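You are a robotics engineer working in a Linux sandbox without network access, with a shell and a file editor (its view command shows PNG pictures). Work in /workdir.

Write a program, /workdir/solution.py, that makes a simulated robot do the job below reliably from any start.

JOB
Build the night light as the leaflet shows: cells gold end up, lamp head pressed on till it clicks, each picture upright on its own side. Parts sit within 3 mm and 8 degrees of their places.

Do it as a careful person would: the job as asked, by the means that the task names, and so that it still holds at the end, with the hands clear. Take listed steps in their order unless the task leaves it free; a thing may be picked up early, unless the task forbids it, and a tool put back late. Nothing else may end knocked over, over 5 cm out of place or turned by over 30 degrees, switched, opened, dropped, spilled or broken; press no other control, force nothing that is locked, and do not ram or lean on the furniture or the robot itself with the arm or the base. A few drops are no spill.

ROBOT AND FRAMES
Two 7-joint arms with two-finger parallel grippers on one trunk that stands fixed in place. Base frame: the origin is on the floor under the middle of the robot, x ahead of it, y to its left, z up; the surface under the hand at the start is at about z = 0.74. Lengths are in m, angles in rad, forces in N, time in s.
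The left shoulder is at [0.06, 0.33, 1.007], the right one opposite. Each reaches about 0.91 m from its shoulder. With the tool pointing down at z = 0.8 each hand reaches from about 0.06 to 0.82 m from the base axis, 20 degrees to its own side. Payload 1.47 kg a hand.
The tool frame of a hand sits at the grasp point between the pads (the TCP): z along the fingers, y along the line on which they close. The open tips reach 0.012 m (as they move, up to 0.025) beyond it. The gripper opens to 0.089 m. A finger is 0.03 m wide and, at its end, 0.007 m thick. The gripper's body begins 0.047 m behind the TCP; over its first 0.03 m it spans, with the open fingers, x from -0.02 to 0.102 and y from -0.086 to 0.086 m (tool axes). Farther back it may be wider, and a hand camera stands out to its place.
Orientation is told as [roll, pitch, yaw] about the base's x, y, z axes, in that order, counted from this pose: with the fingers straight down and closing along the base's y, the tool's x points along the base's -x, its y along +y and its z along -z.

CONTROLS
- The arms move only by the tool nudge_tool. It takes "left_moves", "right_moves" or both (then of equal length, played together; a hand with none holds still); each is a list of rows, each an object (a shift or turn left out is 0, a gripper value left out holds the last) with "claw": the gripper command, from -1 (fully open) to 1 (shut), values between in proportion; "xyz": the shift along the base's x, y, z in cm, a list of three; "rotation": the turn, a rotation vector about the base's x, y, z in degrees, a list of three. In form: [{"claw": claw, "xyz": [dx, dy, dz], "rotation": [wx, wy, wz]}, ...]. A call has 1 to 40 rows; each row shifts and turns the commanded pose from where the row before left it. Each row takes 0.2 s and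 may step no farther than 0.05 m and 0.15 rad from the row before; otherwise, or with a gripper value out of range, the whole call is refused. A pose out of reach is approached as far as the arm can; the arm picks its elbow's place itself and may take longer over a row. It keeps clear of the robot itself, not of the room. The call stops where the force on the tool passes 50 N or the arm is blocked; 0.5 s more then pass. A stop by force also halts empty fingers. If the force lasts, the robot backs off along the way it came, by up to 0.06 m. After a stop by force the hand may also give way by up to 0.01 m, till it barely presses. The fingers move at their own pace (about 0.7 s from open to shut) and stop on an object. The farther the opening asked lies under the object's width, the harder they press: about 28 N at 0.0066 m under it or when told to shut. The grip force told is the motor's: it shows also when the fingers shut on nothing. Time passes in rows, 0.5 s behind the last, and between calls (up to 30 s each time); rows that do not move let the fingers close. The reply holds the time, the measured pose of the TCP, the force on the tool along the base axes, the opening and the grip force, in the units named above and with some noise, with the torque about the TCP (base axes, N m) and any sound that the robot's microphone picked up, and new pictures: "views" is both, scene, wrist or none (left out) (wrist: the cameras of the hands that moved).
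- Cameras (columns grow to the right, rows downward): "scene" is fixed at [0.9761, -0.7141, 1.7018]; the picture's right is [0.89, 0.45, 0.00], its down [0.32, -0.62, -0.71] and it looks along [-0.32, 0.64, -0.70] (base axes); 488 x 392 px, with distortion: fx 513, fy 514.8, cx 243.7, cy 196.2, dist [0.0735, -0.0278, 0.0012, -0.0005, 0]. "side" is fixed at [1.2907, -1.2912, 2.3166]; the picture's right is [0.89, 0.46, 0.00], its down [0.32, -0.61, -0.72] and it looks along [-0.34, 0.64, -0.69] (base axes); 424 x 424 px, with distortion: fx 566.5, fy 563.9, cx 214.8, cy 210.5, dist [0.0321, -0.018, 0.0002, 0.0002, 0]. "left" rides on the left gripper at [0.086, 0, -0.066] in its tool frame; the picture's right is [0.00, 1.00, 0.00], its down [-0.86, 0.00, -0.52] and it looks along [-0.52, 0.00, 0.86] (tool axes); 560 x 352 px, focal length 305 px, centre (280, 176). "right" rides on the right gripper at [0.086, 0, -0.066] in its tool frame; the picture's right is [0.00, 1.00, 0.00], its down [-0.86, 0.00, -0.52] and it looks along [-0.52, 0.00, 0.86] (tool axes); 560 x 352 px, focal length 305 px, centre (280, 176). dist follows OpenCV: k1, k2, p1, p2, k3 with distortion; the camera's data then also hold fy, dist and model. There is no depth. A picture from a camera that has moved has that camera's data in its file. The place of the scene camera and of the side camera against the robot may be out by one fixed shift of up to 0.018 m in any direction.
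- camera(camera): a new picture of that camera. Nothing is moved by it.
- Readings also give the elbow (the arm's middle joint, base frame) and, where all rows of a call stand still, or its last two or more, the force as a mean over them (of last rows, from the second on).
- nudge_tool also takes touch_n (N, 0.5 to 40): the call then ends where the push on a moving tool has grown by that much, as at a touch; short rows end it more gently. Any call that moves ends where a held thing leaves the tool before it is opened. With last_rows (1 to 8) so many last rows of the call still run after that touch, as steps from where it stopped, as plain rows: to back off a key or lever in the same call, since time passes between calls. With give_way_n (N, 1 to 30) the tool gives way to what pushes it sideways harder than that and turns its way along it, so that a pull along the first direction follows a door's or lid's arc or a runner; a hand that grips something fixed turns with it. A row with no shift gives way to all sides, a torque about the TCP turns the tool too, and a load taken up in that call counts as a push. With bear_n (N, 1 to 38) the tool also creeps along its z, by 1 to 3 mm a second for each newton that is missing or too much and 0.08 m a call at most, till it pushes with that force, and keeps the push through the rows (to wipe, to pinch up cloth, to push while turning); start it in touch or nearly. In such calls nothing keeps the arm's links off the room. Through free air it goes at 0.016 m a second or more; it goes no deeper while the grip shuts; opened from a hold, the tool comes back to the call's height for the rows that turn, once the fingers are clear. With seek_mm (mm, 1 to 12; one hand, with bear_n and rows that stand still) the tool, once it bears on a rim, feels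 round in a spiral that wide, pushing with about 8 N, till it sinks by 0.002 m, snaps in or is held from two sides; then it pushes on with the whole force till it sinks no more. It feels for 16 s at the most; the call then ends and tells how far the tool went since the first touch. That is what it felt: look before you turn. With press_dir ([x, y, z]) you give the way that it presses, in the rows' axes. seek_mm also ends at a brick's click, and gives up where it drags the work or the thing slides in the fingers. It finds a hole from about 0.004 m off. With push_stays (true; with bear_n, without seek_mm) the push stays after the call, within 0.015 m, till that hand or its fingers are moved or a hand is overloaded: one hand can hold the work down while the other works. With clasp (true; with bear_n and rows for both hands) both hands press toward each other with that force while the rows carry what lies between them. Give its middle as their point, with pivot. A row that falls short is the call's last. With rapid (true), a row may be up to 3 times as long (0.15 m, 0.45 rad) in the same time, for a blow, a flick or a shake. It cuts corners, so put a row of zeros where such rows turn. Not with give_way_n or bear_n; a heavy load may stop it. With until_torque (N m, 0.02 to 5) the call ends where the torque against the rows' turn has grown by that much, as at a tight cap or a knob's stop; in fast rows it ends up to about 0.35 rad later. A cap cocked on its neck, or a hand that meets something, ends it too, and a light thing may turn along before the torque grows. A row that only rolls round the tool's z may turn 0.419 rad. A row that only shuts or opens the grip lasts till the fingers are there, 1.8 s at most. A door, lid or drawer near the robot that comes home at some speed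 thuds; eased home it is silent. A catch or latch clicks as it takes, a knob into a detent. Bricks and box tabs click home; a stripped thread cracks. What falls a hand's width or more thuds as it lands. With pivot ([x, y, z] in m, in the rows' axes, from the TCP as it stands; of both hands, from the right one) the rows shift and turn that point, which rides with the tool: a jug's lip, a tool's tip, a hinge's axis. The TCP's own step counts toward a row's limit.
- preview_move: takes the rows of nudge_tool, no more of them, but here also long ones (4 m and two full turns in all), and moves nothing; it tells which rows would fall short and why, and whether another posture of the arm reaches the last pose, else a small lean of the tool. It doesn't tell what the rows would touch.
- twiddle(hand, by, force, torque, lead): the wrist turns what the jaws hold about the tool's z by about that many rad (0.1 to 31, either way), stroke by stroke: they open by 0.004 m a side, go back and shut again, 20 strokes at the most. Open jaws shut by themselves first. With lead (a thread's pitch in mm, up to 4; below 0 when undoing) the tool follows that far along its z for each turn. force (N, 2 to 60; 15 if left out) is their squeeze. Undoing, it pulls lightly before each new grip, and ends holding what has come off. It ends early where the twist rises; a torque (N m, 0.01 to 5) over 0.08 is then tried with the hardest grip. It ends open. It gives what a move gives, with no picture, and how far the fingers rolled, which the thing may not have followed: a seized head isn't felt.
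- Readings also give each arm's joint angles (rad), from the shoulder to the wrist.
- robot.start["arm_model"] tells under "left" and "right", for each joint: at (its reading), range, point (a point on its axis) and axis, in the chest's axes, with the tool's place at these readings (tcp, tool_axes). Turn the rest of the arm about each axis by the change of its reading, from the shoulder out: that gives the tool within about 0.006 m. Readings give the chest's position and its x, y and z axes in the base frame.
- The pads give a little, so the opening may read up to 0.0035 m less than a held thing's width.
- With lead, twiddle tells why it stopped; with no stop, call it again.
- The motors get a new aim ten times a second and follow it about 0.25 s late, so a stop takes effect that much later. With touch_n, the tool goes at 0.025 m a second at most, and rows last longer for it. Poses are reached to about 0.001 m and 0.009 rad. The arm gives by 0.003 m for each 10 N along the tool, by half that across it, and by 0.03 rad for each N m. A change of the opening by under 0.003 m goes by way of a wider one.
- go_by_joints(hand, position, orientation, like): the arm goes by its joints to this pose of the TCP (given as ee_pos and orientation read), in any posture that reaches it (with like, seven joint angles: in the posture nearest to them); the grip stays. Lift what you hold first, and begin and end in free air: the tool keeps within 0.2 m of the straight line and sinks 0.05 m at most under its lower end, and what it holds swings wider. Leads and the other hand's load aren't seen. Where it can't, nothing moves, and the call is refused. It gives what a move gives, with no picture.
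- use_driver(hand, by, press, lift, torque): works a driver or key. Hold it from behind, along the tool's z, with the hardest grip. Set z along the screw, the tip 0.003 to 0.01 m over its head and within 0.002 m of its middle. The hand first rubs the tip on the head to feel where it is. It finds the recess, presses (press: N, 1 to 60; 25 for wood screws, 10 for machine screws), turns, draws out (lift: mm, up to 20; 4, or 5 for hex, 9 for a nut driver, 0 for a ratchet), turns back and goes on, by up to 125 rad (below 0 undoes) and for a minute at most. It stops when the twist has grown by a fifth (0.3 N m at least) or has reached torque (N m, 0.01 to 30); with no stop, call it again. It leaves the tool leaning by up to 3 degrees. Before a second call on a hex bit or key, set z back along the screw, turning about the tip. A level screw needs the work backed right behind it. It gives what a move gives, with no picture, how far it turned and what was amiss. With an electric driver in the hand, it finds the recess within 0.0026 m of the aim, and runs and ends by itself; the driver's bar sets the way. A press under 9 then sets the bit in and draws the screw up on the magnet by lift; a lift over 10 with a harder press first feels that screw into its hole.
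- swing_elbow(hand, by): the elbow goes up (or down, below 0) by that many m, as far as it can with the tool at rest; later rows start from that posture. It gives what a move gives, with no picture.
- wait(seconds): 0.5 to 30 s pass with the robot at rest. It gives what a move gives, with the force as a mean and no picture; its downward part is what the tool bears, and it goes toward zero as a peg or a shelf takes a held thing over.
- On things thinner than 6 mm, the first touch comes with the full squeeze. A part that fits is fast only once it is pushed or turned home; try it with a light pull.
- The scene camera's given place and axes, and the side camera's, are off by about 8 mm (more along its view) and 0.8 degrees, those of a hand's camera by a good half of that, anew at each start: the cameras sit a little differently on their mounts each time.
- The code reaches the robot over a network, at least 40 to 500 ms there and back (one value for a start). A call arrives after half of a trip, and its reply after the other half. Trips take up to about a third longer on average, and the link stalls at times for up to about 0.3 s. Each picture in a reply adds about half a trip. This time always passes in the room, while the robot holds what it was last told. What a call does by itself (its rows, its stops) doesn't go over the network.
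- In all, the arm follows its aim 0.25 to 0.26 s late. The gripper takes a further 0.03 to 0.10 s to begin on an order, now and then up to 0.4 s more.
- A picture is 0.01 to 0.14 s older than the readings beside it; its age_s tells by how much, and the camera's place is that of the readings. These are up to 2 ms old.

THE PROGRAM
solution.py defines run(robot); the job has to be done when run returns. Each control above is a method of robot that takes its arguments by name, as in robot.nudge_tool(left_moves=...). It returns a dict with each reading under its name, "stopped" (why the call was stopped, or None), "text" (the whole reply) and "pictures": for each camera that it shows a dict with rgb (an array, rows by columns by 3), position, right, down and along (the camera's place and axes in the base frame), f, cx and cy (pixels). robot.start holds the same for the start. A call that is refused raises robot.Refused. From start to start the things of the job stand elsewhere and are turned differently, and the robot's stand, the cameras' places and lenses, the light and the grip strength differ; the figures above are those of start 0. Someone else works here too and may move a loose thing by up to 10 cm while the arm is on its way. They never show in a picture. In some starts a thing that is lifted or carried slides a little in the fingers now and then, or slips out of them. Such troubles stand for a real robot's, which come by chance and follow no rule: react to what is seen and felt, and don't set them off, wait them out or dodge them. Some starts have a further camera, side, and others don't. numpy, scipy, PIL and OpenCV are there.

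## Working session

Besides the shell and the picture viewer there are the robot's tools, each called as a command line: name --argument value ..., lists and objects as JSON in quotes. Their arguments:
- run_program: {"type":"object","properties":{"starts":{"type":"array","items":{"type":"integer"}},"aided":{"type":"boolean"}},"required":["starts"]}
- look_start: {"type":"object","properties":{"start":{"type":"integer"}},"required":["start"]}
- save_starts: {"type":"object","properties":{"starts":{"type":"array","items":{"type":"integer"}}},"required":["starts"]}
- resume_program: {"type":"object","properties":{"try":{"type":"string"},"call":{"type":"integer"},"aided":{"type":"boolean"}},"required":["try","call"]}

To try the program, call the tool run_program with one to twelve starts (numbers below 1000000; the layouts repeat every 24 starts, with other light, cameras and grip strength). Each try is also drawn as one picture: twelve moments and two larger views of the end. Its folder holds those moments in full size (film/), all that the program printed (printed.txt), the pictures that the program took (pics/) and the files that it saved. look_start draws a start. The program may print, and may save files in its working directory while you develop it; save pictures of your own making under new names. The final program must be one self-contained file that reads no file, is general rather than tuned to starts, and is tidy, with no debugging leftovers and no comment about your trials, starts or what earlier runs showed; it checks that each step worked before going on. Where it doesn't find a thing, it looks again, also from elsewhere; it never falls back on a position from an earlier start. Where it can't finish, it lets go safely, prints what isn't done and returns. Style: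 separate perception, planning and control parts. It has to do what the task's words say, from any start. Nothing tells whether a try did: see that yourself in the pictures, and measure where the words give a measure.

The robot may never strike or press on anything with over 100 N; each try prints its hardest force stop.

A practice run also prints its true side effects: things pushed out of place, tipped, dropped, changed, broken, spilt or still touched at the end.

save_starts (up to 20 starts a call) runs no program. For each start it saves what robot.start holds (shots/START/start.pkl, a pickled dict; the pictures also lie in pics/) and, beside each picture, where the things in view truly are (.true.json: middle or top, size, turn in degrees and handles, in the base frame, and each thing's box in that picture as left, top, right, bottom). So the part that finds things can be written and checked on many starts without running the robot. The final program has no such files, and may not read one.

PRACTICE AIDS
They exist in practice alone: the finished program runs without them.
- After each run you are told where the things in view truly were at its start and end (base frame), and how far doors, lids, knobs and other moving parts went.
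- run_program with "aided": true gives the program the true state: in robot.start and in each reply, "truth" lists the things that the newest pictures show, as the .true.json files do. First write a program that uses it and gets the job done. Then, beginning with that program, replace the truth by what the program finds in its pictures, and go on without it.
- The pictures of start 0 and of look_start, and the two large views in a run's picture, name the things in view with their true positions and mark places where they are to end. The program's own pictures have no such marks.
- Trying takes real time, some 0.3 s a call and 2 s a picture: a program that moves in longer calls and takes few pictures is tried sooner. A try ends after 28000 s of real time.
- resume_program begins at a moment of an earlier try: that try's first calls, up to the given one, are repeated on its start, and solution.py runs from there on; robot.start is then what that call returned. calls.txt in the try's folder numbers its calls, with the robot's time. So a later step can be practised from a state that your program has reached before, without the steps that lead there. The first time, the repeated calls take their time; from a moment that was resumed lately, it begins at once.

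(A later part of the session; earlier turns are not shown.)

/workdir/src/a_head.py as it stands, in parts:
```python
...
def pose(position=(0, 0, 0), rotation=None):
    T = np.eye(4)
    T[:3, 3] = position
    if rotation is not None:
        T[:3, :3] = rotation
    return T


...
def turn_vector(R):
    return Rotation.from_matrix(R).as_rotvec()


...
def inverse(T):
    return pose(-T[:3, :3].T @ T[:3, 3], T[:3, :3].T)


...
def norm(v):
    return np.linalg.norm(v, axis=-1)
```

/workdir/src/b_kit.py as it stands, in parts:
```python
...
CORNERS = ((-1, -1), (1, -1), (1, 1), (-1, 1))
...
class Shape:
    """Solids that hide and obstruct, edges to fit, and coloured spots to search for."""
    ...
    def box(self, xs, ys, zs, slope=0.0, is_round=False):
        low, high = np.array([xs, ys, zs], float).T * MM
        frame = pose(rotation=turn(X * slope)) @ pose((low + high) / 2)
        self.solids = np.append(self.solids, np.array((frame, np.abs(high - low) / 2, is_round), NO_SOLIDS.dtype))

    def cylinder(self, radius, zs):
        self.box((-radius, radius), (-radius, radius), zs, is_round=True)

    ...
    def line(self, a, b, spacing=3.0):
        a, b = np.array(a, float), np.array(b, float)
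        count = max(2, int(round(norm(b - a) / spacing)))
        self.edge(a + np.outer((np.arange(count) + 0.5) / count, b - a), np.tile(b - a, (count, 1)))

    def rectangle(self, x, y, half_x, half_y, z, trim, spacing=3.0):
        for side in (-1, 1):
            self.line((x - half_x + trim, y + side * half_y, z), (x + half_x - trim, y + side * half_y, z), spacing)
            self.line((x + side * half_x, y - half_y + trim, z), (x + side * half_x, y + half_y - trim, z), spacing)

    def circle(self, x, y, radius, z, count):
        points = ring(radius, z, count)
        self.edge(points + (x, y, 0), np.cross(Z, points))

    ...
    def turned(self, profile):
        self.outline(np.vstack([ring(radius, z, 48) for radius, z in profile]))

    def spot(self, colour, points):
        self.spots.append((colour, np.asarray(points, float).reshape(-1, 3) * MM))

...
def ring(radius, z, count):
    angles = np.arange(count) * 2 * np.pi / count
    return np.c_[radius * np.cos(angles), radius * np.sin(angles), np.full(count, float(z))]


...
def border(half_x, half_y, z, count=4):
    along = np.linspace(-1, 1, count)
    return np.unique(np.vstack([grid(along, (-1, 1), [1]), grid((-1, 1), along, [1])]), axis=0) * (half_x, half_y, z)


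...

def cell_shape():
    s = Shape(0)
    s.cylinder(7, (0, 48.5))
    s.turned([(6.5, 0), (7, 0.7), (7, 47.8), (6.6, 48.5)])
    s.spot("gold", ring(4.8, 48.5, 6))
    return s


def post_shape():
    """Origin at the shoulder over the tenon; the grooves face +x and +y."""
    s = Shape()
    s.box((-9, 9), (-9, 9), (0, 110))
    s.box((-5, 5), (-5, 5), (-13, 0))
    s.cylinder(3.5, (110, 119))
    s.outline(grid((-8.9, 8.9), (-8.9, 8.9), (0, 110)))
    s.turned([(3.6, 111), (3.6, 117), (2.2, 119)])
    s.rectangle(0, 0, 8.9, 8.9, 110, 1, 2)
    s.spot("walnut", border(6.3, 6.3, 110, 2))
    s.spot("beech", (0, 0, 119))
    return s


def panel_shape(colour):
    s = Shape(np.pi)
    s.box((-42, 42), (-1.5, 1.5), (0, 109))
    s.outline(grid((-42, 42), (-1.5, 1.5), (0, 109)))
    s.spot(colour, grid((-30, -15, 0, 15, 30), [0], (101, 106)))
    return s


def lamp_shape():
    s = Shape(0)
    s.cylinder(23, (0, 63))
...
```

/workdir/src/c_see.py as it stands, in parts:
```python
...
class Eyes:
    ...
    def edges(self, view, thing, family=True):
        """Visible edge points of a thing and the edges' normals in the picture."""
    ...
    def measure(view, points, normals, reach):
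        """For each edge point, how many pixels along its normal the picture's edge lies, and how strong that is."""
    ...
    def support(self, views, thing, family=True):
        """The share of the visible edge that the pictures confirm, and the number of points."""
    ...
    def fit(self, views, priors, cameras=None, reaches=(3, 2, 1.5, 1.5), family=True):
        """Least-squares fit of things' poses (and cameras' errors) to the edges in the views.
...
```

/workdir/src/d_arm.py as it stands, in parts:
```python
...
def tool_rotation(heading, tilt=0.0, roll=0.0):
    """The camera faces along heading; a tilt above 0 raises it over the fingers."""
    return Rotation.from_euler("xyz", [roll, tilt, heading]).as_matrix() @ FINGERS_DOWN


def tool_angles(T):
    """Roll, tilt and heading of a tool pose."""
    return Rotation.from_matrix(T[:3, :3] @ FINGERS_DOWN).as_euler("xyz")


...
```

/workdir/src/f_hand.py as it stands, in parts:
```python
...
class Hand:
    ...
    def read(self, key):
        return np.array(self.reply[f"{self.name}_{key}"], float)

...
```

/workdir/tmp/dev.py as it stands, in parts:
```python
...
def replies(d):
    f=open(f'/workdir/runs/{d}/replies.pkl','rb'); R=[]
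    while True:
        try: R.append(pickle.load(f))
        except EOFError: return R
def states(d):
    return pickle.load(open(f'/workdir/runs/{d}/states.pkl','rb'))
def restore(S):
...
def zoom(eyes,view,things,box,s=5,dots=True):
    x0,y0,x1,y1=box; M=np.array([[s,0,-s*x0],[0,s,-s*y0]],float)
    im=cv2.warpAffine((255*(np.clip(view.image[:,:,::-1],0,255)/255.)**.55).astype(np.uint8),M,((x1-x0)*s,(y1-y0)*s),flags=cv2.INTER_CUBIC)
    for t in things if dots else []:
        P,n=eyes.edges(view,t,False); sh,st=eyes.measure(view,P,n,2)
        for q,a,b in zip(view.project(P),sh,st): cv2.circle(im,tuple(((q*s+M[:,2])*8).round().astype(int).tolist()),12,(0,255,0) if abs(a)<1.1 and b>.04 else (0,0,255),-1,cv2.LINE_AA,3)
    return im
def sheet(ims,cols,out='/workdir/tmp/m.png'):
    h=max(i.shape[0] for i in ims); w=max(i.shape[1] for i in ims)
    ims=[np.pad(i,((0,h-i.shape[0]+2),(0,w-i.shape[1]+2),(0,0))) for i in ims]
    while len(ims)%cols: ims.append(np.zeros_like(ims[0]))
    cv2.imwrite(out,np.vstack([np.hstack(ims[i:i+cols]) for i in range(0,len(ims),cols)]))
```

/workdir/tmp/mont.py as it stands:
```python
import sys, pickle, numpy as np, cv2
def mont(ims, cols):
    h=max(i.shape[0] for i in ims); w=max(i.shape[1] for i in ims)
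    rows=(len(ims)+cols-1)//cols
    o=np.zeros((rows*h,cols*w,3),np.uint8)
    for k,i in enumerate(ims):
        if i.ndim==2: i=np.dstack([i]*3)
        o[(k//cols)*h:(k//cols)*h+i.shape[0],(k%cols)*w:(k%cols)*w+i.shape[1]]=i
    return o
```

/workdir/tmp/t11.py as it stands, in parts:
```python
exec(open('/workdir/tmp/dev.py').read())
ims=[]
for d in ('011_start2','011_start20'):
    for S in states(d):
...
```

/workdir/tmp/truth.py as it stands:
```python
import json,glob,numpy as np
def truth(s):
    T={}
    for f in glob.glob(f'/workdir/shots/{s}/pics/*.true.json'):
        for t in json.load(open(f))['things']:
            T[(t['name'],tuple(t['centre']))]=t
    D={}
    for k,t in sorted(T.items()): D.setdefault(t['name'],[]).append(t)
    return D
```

View /workdir/tmp/m.png

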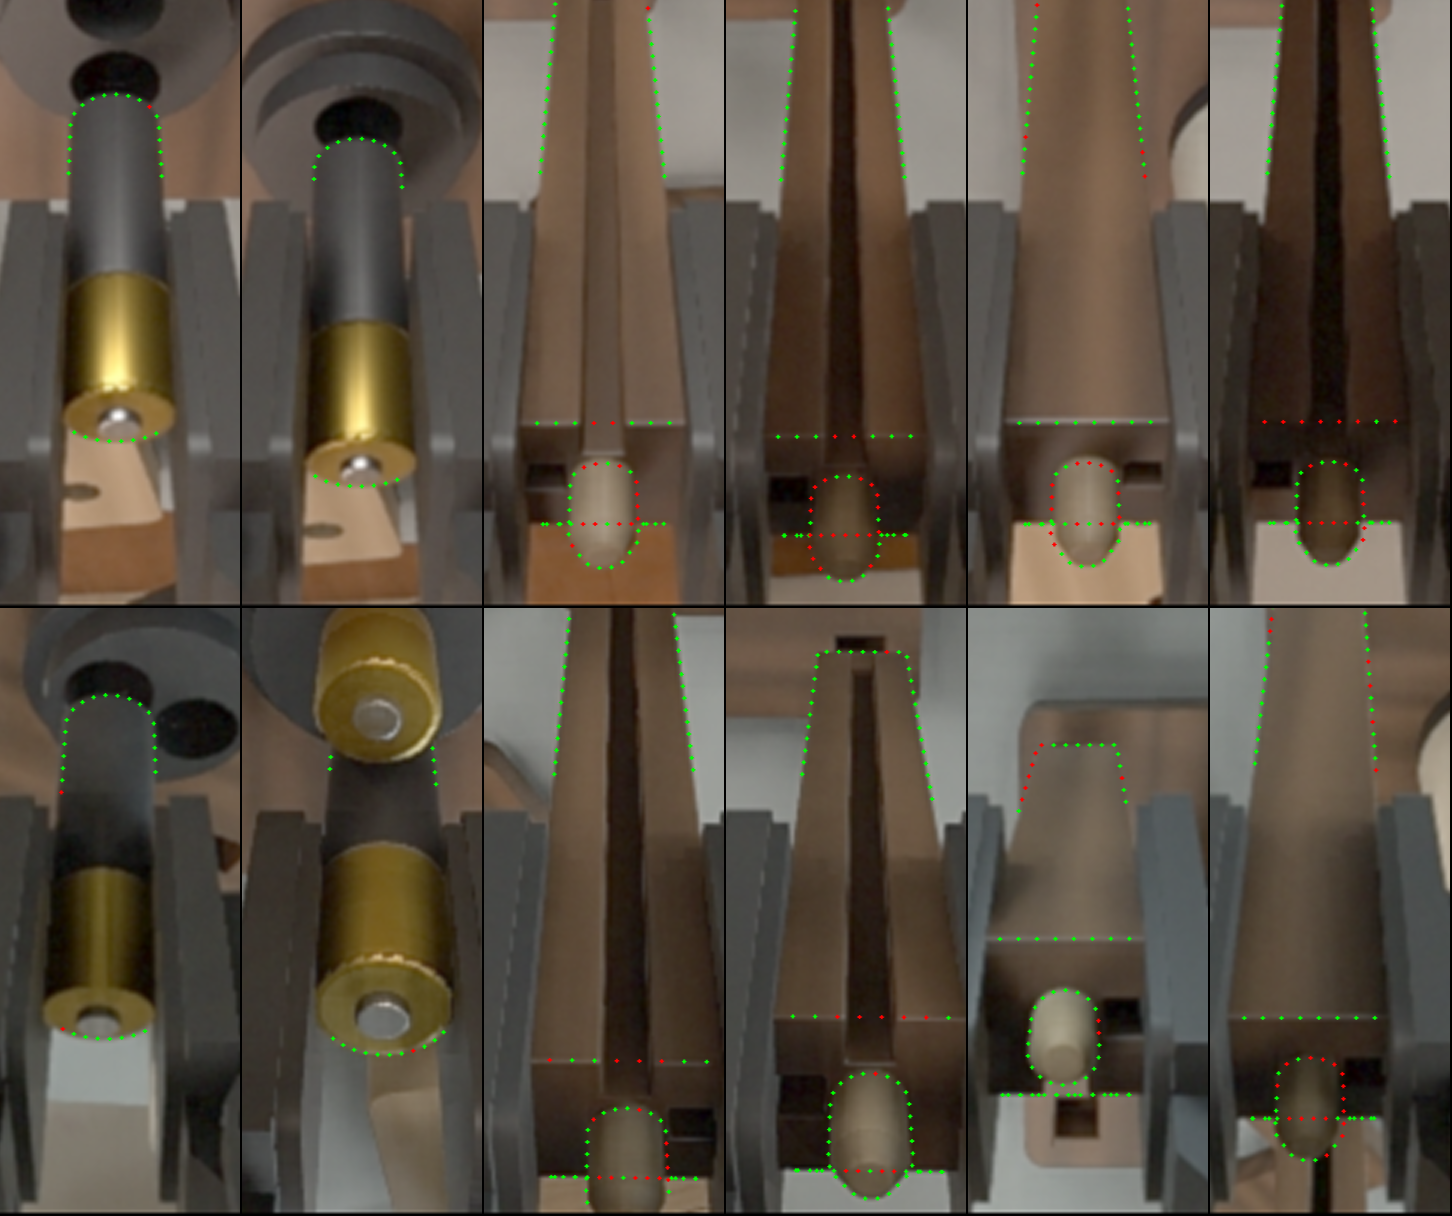

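```bash
cd /workdir && cat > tmp/t12.py <<'E'
exec(open('/workdir/tmp/dev.py').read())
def post2(h=8.9,g=2.35,r=3.4,zt=116,rt=2.3,top=119,z0=110.,L=110,depth=5):
    s = Shape()
    s.box((-9, 9), (-9, 9), (0, 110)); s.box((-5, 5), (-5, 5), (-13, 0)); s.cylinder(3.8, (110, 119))
    for x,y in [(a*h,b*h) for a,b in CORNERS]+[(h,-g),(h,g),(-g,h),(g,h)]:
        s.line((x,y,2),(x,y,108),6 if abs(x)==abs(y) else 12)
    s.rectangle(0,0,h,h,0,1,2)
    for swap in (slice(None),[1,0,2]):
        for a,b in (((-h,-8),(-h,8)),((h,-8),(h,-3)),((h,3),(h,8))):
            s.line(np.r_[a,L][swap],np.r_[b,L][swap],1.5)
    s.turned([(r, z0), (r, zt), (rt, top)])
    return s
def cell2(r=7,band=33,top=48.5,nub=2.6,nz=50,rt=6.8):
    s = Shape(0)
    s.cylinder(7, (0, 48.5))
    s.turned([(r-.5, 0), (r, 0.7), (r, top-.7), (r-.4, top)])
    s.circle(0,0,r,band,20); s.circle(0,0,rt,top,20); s.turned([(nub,top),(nub,nz)])
    return s
data={'post':[],'cell':[]}
for d in ('011_start2','011_start20','011_start7'):
    for S in states(d):
        kit,eyes,view,held=restore(S)
        if S['name']=='put' and held.name in data: data[held.name].append((eyes,view,held,held.pose))
        if S['name']=='pick':
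            for t in kit.cells+kit.posts:
                if t.parent is kit.tray and norm((t.pose-S['tool'])[:2,3])<.03: data[t.name].append((eyes,view,t,t.pose))
def score(kind,make,par):
    tot=0;n=0; shape=make(**par)
    for eyes,view,t,T in data[kind]:
        t.shape=shape; t.pose=T
        eyes.fit([view],{t:(T,T@pose(Z*(.09 if kind=='post' else .04)),np.array([.0005,.0005,.0004,.003,.003,.003]))},reaches=(2,1.5))
        P,nn=eyes.edges(view,t); sh,st=eyes.measure(view,P,nn,2); w=np.clip(st/.08,0,1)
        tot+=np.sum(w*np.exp(-(sh/.8)**2))/len(P); n+=1
    return tot/n
for kind,make,par in (('cell',cell2,dict(r=7,band=33,top=48.5,nub=2.6,nz=50,rt=6.8)),('post',post2,dict(h=8.9,g=2.35,r=3.4,zt=116,rt=2.3,top=119,z0=110.))):
    best=score(kind,make,par)
    for step in (.8,.3,.1):
        for k in par:
            for sg in (1,-1):
                while True:
                    p=dict(par); p[k]=round(p[k]+sg*step,2); v=score(kind,make,p)
                    if v>best+1e-3: best,par=v,p
                    else: break
    print(kind,len(data[kind]),best,par); score(kind,make,par)
sheet([zoom(e,v,[t],(240,100,320,352),3) for k in data for e,v,t,T in data[k][1:14:2]],7)
E
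time python3 tmp/t12.py
```

```text
cell 12 0.7689913663762821 {'r': 7.1, 'band': 32.2, 'top': 48.5, 'nub': 2.5, 'nz': 50, 'rt': 6.8}
post 24 0.8064322487338532 {'h': 8.8, 'g': 2.15, 'r': 3.4, 'zt': 116.8, 'rt': 2.0, 'top': 119, 'z0': 110.3}
real	0m42.149s
user	0m41.875s
sys	0m0.440s
```

View /workdir/tmp/m.png

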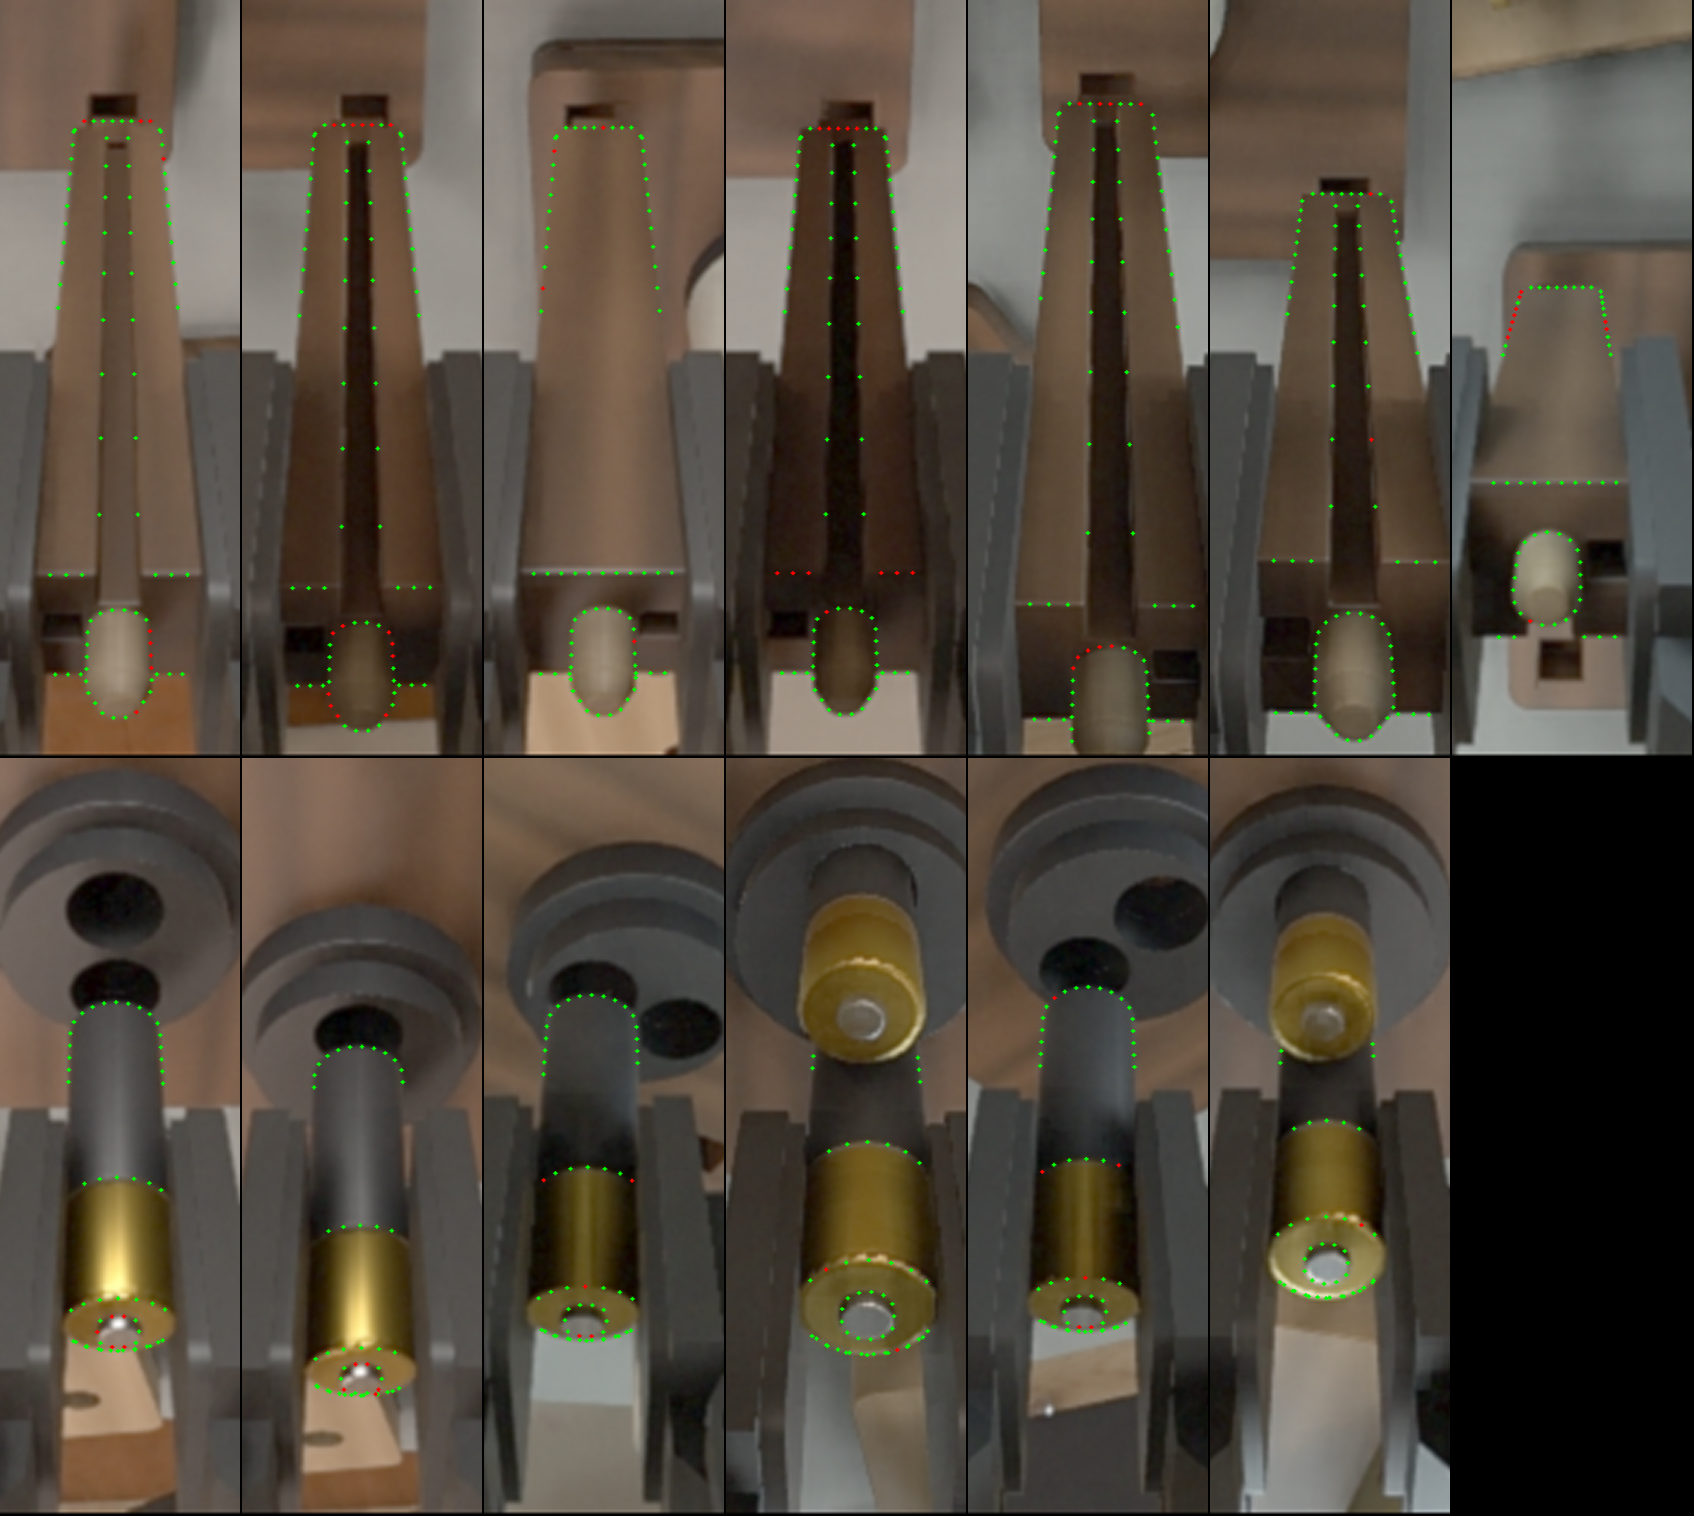

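```bash
cd /workdir && python3 - <<'E'
s=open('src/b_kit.py').read()
a=s.index('def cell_shape'); b=s.index('def panel_shape')
s=s[:a]+'''def cell_shape():
    s = Shape(0)
    s.cylinder(7, (0, 48.5))
    s.turned([(6.6, 0), (7.1, 0.7), (7.1, 47.8), (6.7, 48.5)])
    s.turned([(2.5, 48.5), (2.5, 50)])
    s.circle(0, 0, 7.1, 32.2, 20)
    s.circle(0, 0, 6.8, 48.5, 20)
    s.spot("gold", ring(4.8, 48.5, 6))
    return s


def post_shape():
    """Origin at the shoulder over the tenon; the grooves face +x and +y."""
    s, half = Shape(), 8.8
    s.box((-9, 9), (-9, 9), (0, 110))
    s.box((-5, 5), (-5, 5), (-13, 0))
    s.cylinder(3.8, (110, 119))
    s.turned([(3.4, 110.3), (3.4, 116.8), (2, 119)])
    s.rectangle(0, 0, 5, 5, TZ, 1, 1.3)
    for a, b in CORNERS:
        s.line((a * half, b * half, 2), (a * half, b * half, 108), 6)
    for order, side in itertools.product(([0, 1, 2], [1, 0, 2]), (-1, 1)):
        for ends, spacing in ((((half, 2.15, 8), (half, 2.15, 108)), 8), (((half, 3, 110), (half, 8, 110)), 1.5),
                              (((-half, 0, 110), (-half, 8, 110)), 1.5), (((half, 6, 0), (half, 8, 0)), 1),
                              (((-half, 6, 0), (-half, 8, 0)), 1)):
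            s.line(*(np.array(ends) * (1, side, 1))[:, order], spacing)
    s.spot("walnut", border(6.3, 6.3, 110, 2))
    s.spot("beech", (0, 0, 119))
    return s


'''+s[b:]
s=s.replace('TZ, 1','-12, 1')
open('src/b_kit.py','w').write(s)
E
cat > tmp/t13.py <<'E'
exec(open('/workdir/tmp/dev.py').read())
src=open('/workdir/src/b_kit.py').read(); src=src[src.index('def post_shape'):src.index('def panel_shape')]
data=[]
for d in ('011_start2','011_start20','011_start7'):
    last=None
    for S in states(d):
        kit,eyes,view,held=restore(S)
        if S['name']=='put' and held.name=='post': data.append((eyes,view,held,held.pose,S['tool']))
for tz in (-10,-11,-12,-13):
    exec(src.replace('5, 5, -12','5, 5, %g'%tz)); out=[]
    for eyes,view,t,T,tool in data:
        t.shape=post_shape(); t.pose=T
        eyes.fit([view],{t:(T,tool@pose(Z*.012),np.array([.0007,.0005,.0005,.01,.02,.006]))},reaches=(2,2,1.5))
        out.append(np.r_[np.degrees(turn_vector(t.local[:3,:3]@inverse(pose(rotation=tool_rotation(np.round(tool_angles(inverse(t.local))[2]/(np.pi/2))*np.pi/2,np.radians(np.round(np.degrees(tool_angles(inverse(t.local))[1])/12)*12))))[:3,:3].T))[:2],eyes.support([view],t)[0]])
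    print(tz,np.array(out).T.round(2))
E
python3 tmp/t13.py
```

```text
-10 [[-0.28 -0.01  0.24 -0.17 -0.07 -0.06 -0.12 -0.17  0.25  0.15 -0.08 -0.18]
 [ 0.3   0.79  0.26 -0.11  0.13  0.13  0.18  0.8   0.09  0.34  0.6   0.65]
 [ 0.88  0.88  0.87  0.86  0.92  1.    0.78  0.73  0.91  0.87  0.77  0.91]]
-11 [[-0.26 -0.01  0.24 -0.16 -0.06 -0.06 -0.12 -0.19  0.24  0.15 -0.08 -0.17]
 [ 0.07  0.58  0.05 -0.09  0.53  0.13  0.18  0.59 -0.11  0.11  0.4   0.45]
 [ 0.9   0.89  0.91  0.89  0.93  1.    0.78  0.73  0.93  0.92  0.76  0.91]]
-12 [[-0.26 -0.    0.23 -0.16 -0.06 -0.06 -0.12 -0.21  0.23  0.15 -0.12 -0.17]
 [-0.14  0.38 -0.15 -0.08  0.34  0.18  0.18  0.38 -0.32 -0.09  1.1   0.24]
 [ 0.91  0.89  0.92  0.89  0.94  1.    0.78  0.77  0.92  0.92  0.77  0.93]]
-13 [[-0.27 -0.    0.22 -0.17 -0.07 -0.06 -0.12 -0.19  0.23  0.15 -0.11 -0.17]
 [-0.35  0.22 -0.3  -0.17  0.16  0.08  0.18  1.37 -0.47 -0.27  0.9   0.08]
 [ 0.93  0.89  0.92  0.89  0.95  1.    0.78  0.62  0.92  0.9   0.77  0.94]]
```

```bash
cd /workdir && sed -i 's/5, 5, -12, 1/5, 5, -12.5, 1/' src/b_kit.py && cat > tmp/t14.py <<'E'
exec(open('/workdir/tmp/dev.py').read())
import collections
C=collections.Counter()
for d in ('011_start2','011_start20','011_start7','011_start0'):
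    for k,kw,r in replies(d):
        for key in r: C[key]+=1
        if 'heard' in r: print(d,repr(r['heard']))
        if r.get('stopped'): C['STOP '+re.sub(r'[\d.]+','N',r['stopped'])]+=1
for k,v in C.items(): print(k,v)
E
python3 tmp/t14.py; awk '/== lamp/{c=1} /== post/{c=0} c' runs/011_start2/log.txt | tail -22 | cut -c1-220;  awk '/== cloud/{c=1} /== moon/{c=0} c' runs/011_start2/log.txt | tail -42 | cut -c1-170
```

```text
011_start2 'snap'
011_start20 'snap'
011_start7 'snap'
011_start0 'snap'
stopped 1204
text 1204
t 1204
left_ee_pos 1204
left_orientation 1204
left_ft_force 1204
left_ft_torque 1204
left_finger_gap 1204
left_gripper_force 1204
left_joint angles 1204
left_elbow 1204
right_ee_pos 1204
right_orientation 1204
right_ft_force 1204
right_ft_torque 1204
right_finger_gap 1204
right_gripper_force 1204
right_joint angles 1204
right_elbow 1204
chest position 1204
chest axes 1204
truth 1204
pictures 1204
arm_model 4
left_mean force 368
right_mean force 368
left joints allow a turn about the tool's z of 529
right joints allow a turn about the tool's z of 503
stopped in row 9 (left hand) 1
STOP stopped in row N (left hand): the force on the tool changed by as much as was asked; the commanded pose now lies on the row's line, as far along as the tool got 8
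heard 4
stopped in row 5 (left hand) 2
stopped in row 2 (left hand) 1
stopped in row 9 (right hand) 2
STOP stopped in row N (right hand): the force on the tool changed by as much as was asked; the commanded pose now lies on the row's line, as far along as the tool got 6
stopped in row 16 (right hand) 1
stopped in row 7 (right hand) 2
stopped in row 8 (right hand) 1
stopped in row 6 (left hand) 1
stopped in row 10 (left hand) 2
stopped in row 4 (left hand) 1
      #72 l 0r [0 0 0]  go_by_joints e[ 0.2 -0.7  0.2] q[ 0.57  0.47  0.02  1.64 -0.01  1.03 -0.02] -> [552.1   5.2 888.9] F [ 0.  -0.6 -0.3] g 0.0458  t 170 
      #73 l 1r [ -0.2   0.7 -22.8]   -> [551.5   6.8 867. ] F [ 0.3 -0.3 -0.8] g 0.0458  t 171.3 
      #74 l 1r [0. 0. 0.]  {'views': 'wrist'} -> [551.4   6.9 866.8] F [-0.2  0.2 -0.5] g 0.0458  t 172.6 
remeasure base [ 0.2819 -0.2438  0.    ] 0.01616 (0.9239 147) 0.9331
in hand [-0.0592 -0.0565 -0.2988] [-0.2434  0.1216 -0.0023] (0.9808 73)
   shown 8 put
      #75 l 1r [ 0.1 -1.2 -1. ]   -> [551.7   5.6 865.8] F [ 0.6  0.2 -0.6] g 0.0458  t 174.3 
  hover err [ 0.4  -0.33 47.04] [-0.3065 -0.2138 -0.0791]
      #76 l 10r [  0.   0. -14.]  {'touch_n': 9} -> [552.    4.8 850.8] F [-0.2 -0.5  0.3] g 0.0458  t 177.3 
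  down [ 0.62 -1.07 32.04]
      #77 l 31r [  0.   0. -36.]  {'touch_n': 20} -> [551.5   5.6 818.9] F [-4.   3.4  8.5] g 0.0458  t 184.6 heard: snap
  down [ 0.1757 -0.1929  0.1363]
      #78 l 1r [0 0 0] (-0.3933)  -> [551.5   5.6 818.8] F [0.  0.4 0.2] g 0.0618  t 186.5 
      #79 l 6r [ 0.  0. 40.]   -> [551.7   5.8 854.1] F [ 0.5 -0.8 -0.3] g 0.0618  t 188.7 
      #80 l 1r [0. 0. 0.]  {'views': 'wrist'} -> [551.7   5.8 853.9] F [ 0.  -0.1 -0.2] g 0.0618  t 189.9 
remeasure base [-0.1731 -0.0657  0.    ] 0.0004164 (0.9618 229) 0.9205
placed (0.9827 98)
   shown 9 after
   truth lamp head [0.551 0.006 0.802] -68 0 (0.77 0.833)
   truth night light base [0.549 0.004 0.759] -50 0 (0.74 0.778)
time 271.7 189.9
cost 0.02675
== cloud panel left [ 0. 24.  0.] 0.003
      #186 r 0r [0 0 0]  go_by_joints e[-0.  -0.3 -0.2] q[-0.4  -0.62 -0.02  2.24 -0.    1.52 -0.41] -> [ 331.2 -450.6 1089.6] F [ 0.4 -0.8 -0.5] g 0.0167  t 415.4 
      #187 l 0r [0 0 0]  go_by_joints e[-0.1 -0.5 -0.3] q[ 0.4   0.84  0.02  1.16  0.12  0.73 -0.29] -> [753.9   7.7 891.9] F [ 0.3  0.7 -0.4] g 0.03  t 418.5 
      #188 l 1r [0 0 0] (0.618)  -> [754.    7.9 892. ] F [0.1 0.1 0. ] g 0.0172  t 419.9 
      #189 l 1r [0. 0. 0.]  {'views': 'wrist'} -> [754.    7.9 892. ] F [ 0.1 -0.3 -0. ] g 0.0172  t 421.2 
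remeasure panel holder [ 0.274  -0.0703  0.    ] -0.1036 (1 304) 0.9915
   shown 25 pick
      #190 l 9r [  0.   0. -40.]  {'touch_n': 4} -> [754.2   7.7 853.7] F [-0.3  0.1  0.6] g 0.0172  t 424.6 
      #191 l 1r [0 0 0] (1)  -> [754.1   7.8 853.2] F [ 0.2 -0.   0. ] g 0.0029  t 426.2 
gripped 0.0029 [-39.94  -0.2  100.7 ] [-39.05   0.    99.67]
      #192 l 7r [ 0.  0. 34.]   -> [753.9   7.8 887.7] F [-0.4 -0.4 -0.9] g 0.0029  t 428.7 
      #193 l 3r [ 0.  0. 80.]   -> [752.9   7.5 966.1] F [-0.4  0.2 -1.3] g 0.0029  t 430.7 
      #194 l 0r [0 0 0]  go_by_joints e[-0.3 -0.2 -0. ] q[ 0.44  0.16  0.02  1.91  0.24  0.7  -0.56] -> [583.4  39.3 994.2] F [-0.7 -0.2 -0.9] g 0.0029  t 432.9 
      #195 l 1r [0. 0. 0.]  {'views': 'wrist'} -> [583.5  39.1 994.2] F [-0.1  0.2 -0.4] g 0.0029  t 434.1 
remeasure base [ 0.3223 -0.475   0.    ] -0.0168 (0.8406 351) 0.8161
in hand [ 0.1351  0.1993 -0.0207] [-0.0304 -0.1171  0.0643] (1 50)
   shown 26 put
      #196 l 1r [1.  0.1 0.3]   -> [584.7  39.2 994.1] F [-1.1 -0.2  0.5] g 0.0029  t 436.1 
  hover err [  0.25   0.03 126.59] [0.1759 0.1508 0.255 ]
      #197 l 16r [  0.    0.  -22.6]  {'touch_n': 9} -> [584.7  39.7 971.9] F [-0.4  0.  -0.5] g 0.0029  t 440.3 
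  down [  0.25   0.53 104.39]
      #198 l 25r [  0.    0.  -99.4]  {'touch_n': 9} -> [584.6  39.7 871.9] F [ 0.   0.6 -0.1] g 0.0029  t 446.4 
  down [0.15 0.53 4.39]
      #199 l 7r [ 0.   0.  -8.4]  {'touch_n': 9} -> [585.4  39.6 867. ] F [-0.6 -1.   4.1] g 0.0029  t 448.8 
  down [ 0.8619  0.2094 -0.501 ]
      #200 l 1r [0 0 0] (0.618)  -> [585.3  39.6 867. ] F [-0.2 -0.2  0.2] g 0.0169  t 450.6 
      #201 l 6r [ 0.  0. 40.]   -> [584.9  39.9 903.7] F [-0.5 -0.1  0. ] g 0.0169  t 452.9 
      #202 l 1r [0. 0. 0.]  {'views': 'wrist'} -> [584.7  39.9 903.8] F [0.1 0.4 0. ] g 0.0169  t 454.1 
remeasure base [ 0.2254 -0.1033  0.    ] -0.02128 (0.8424 565) 0.7601
placed (0.8222 90)
   shown 27 after
   truth cloud panel [0.588 0.036 0.814] -50 1 (0.76 0.869)
   truth night light base [0.55  0.003 0.759] -50 0 (0.74 0.778)
time 694.2 454.1
cost 0.1276
```

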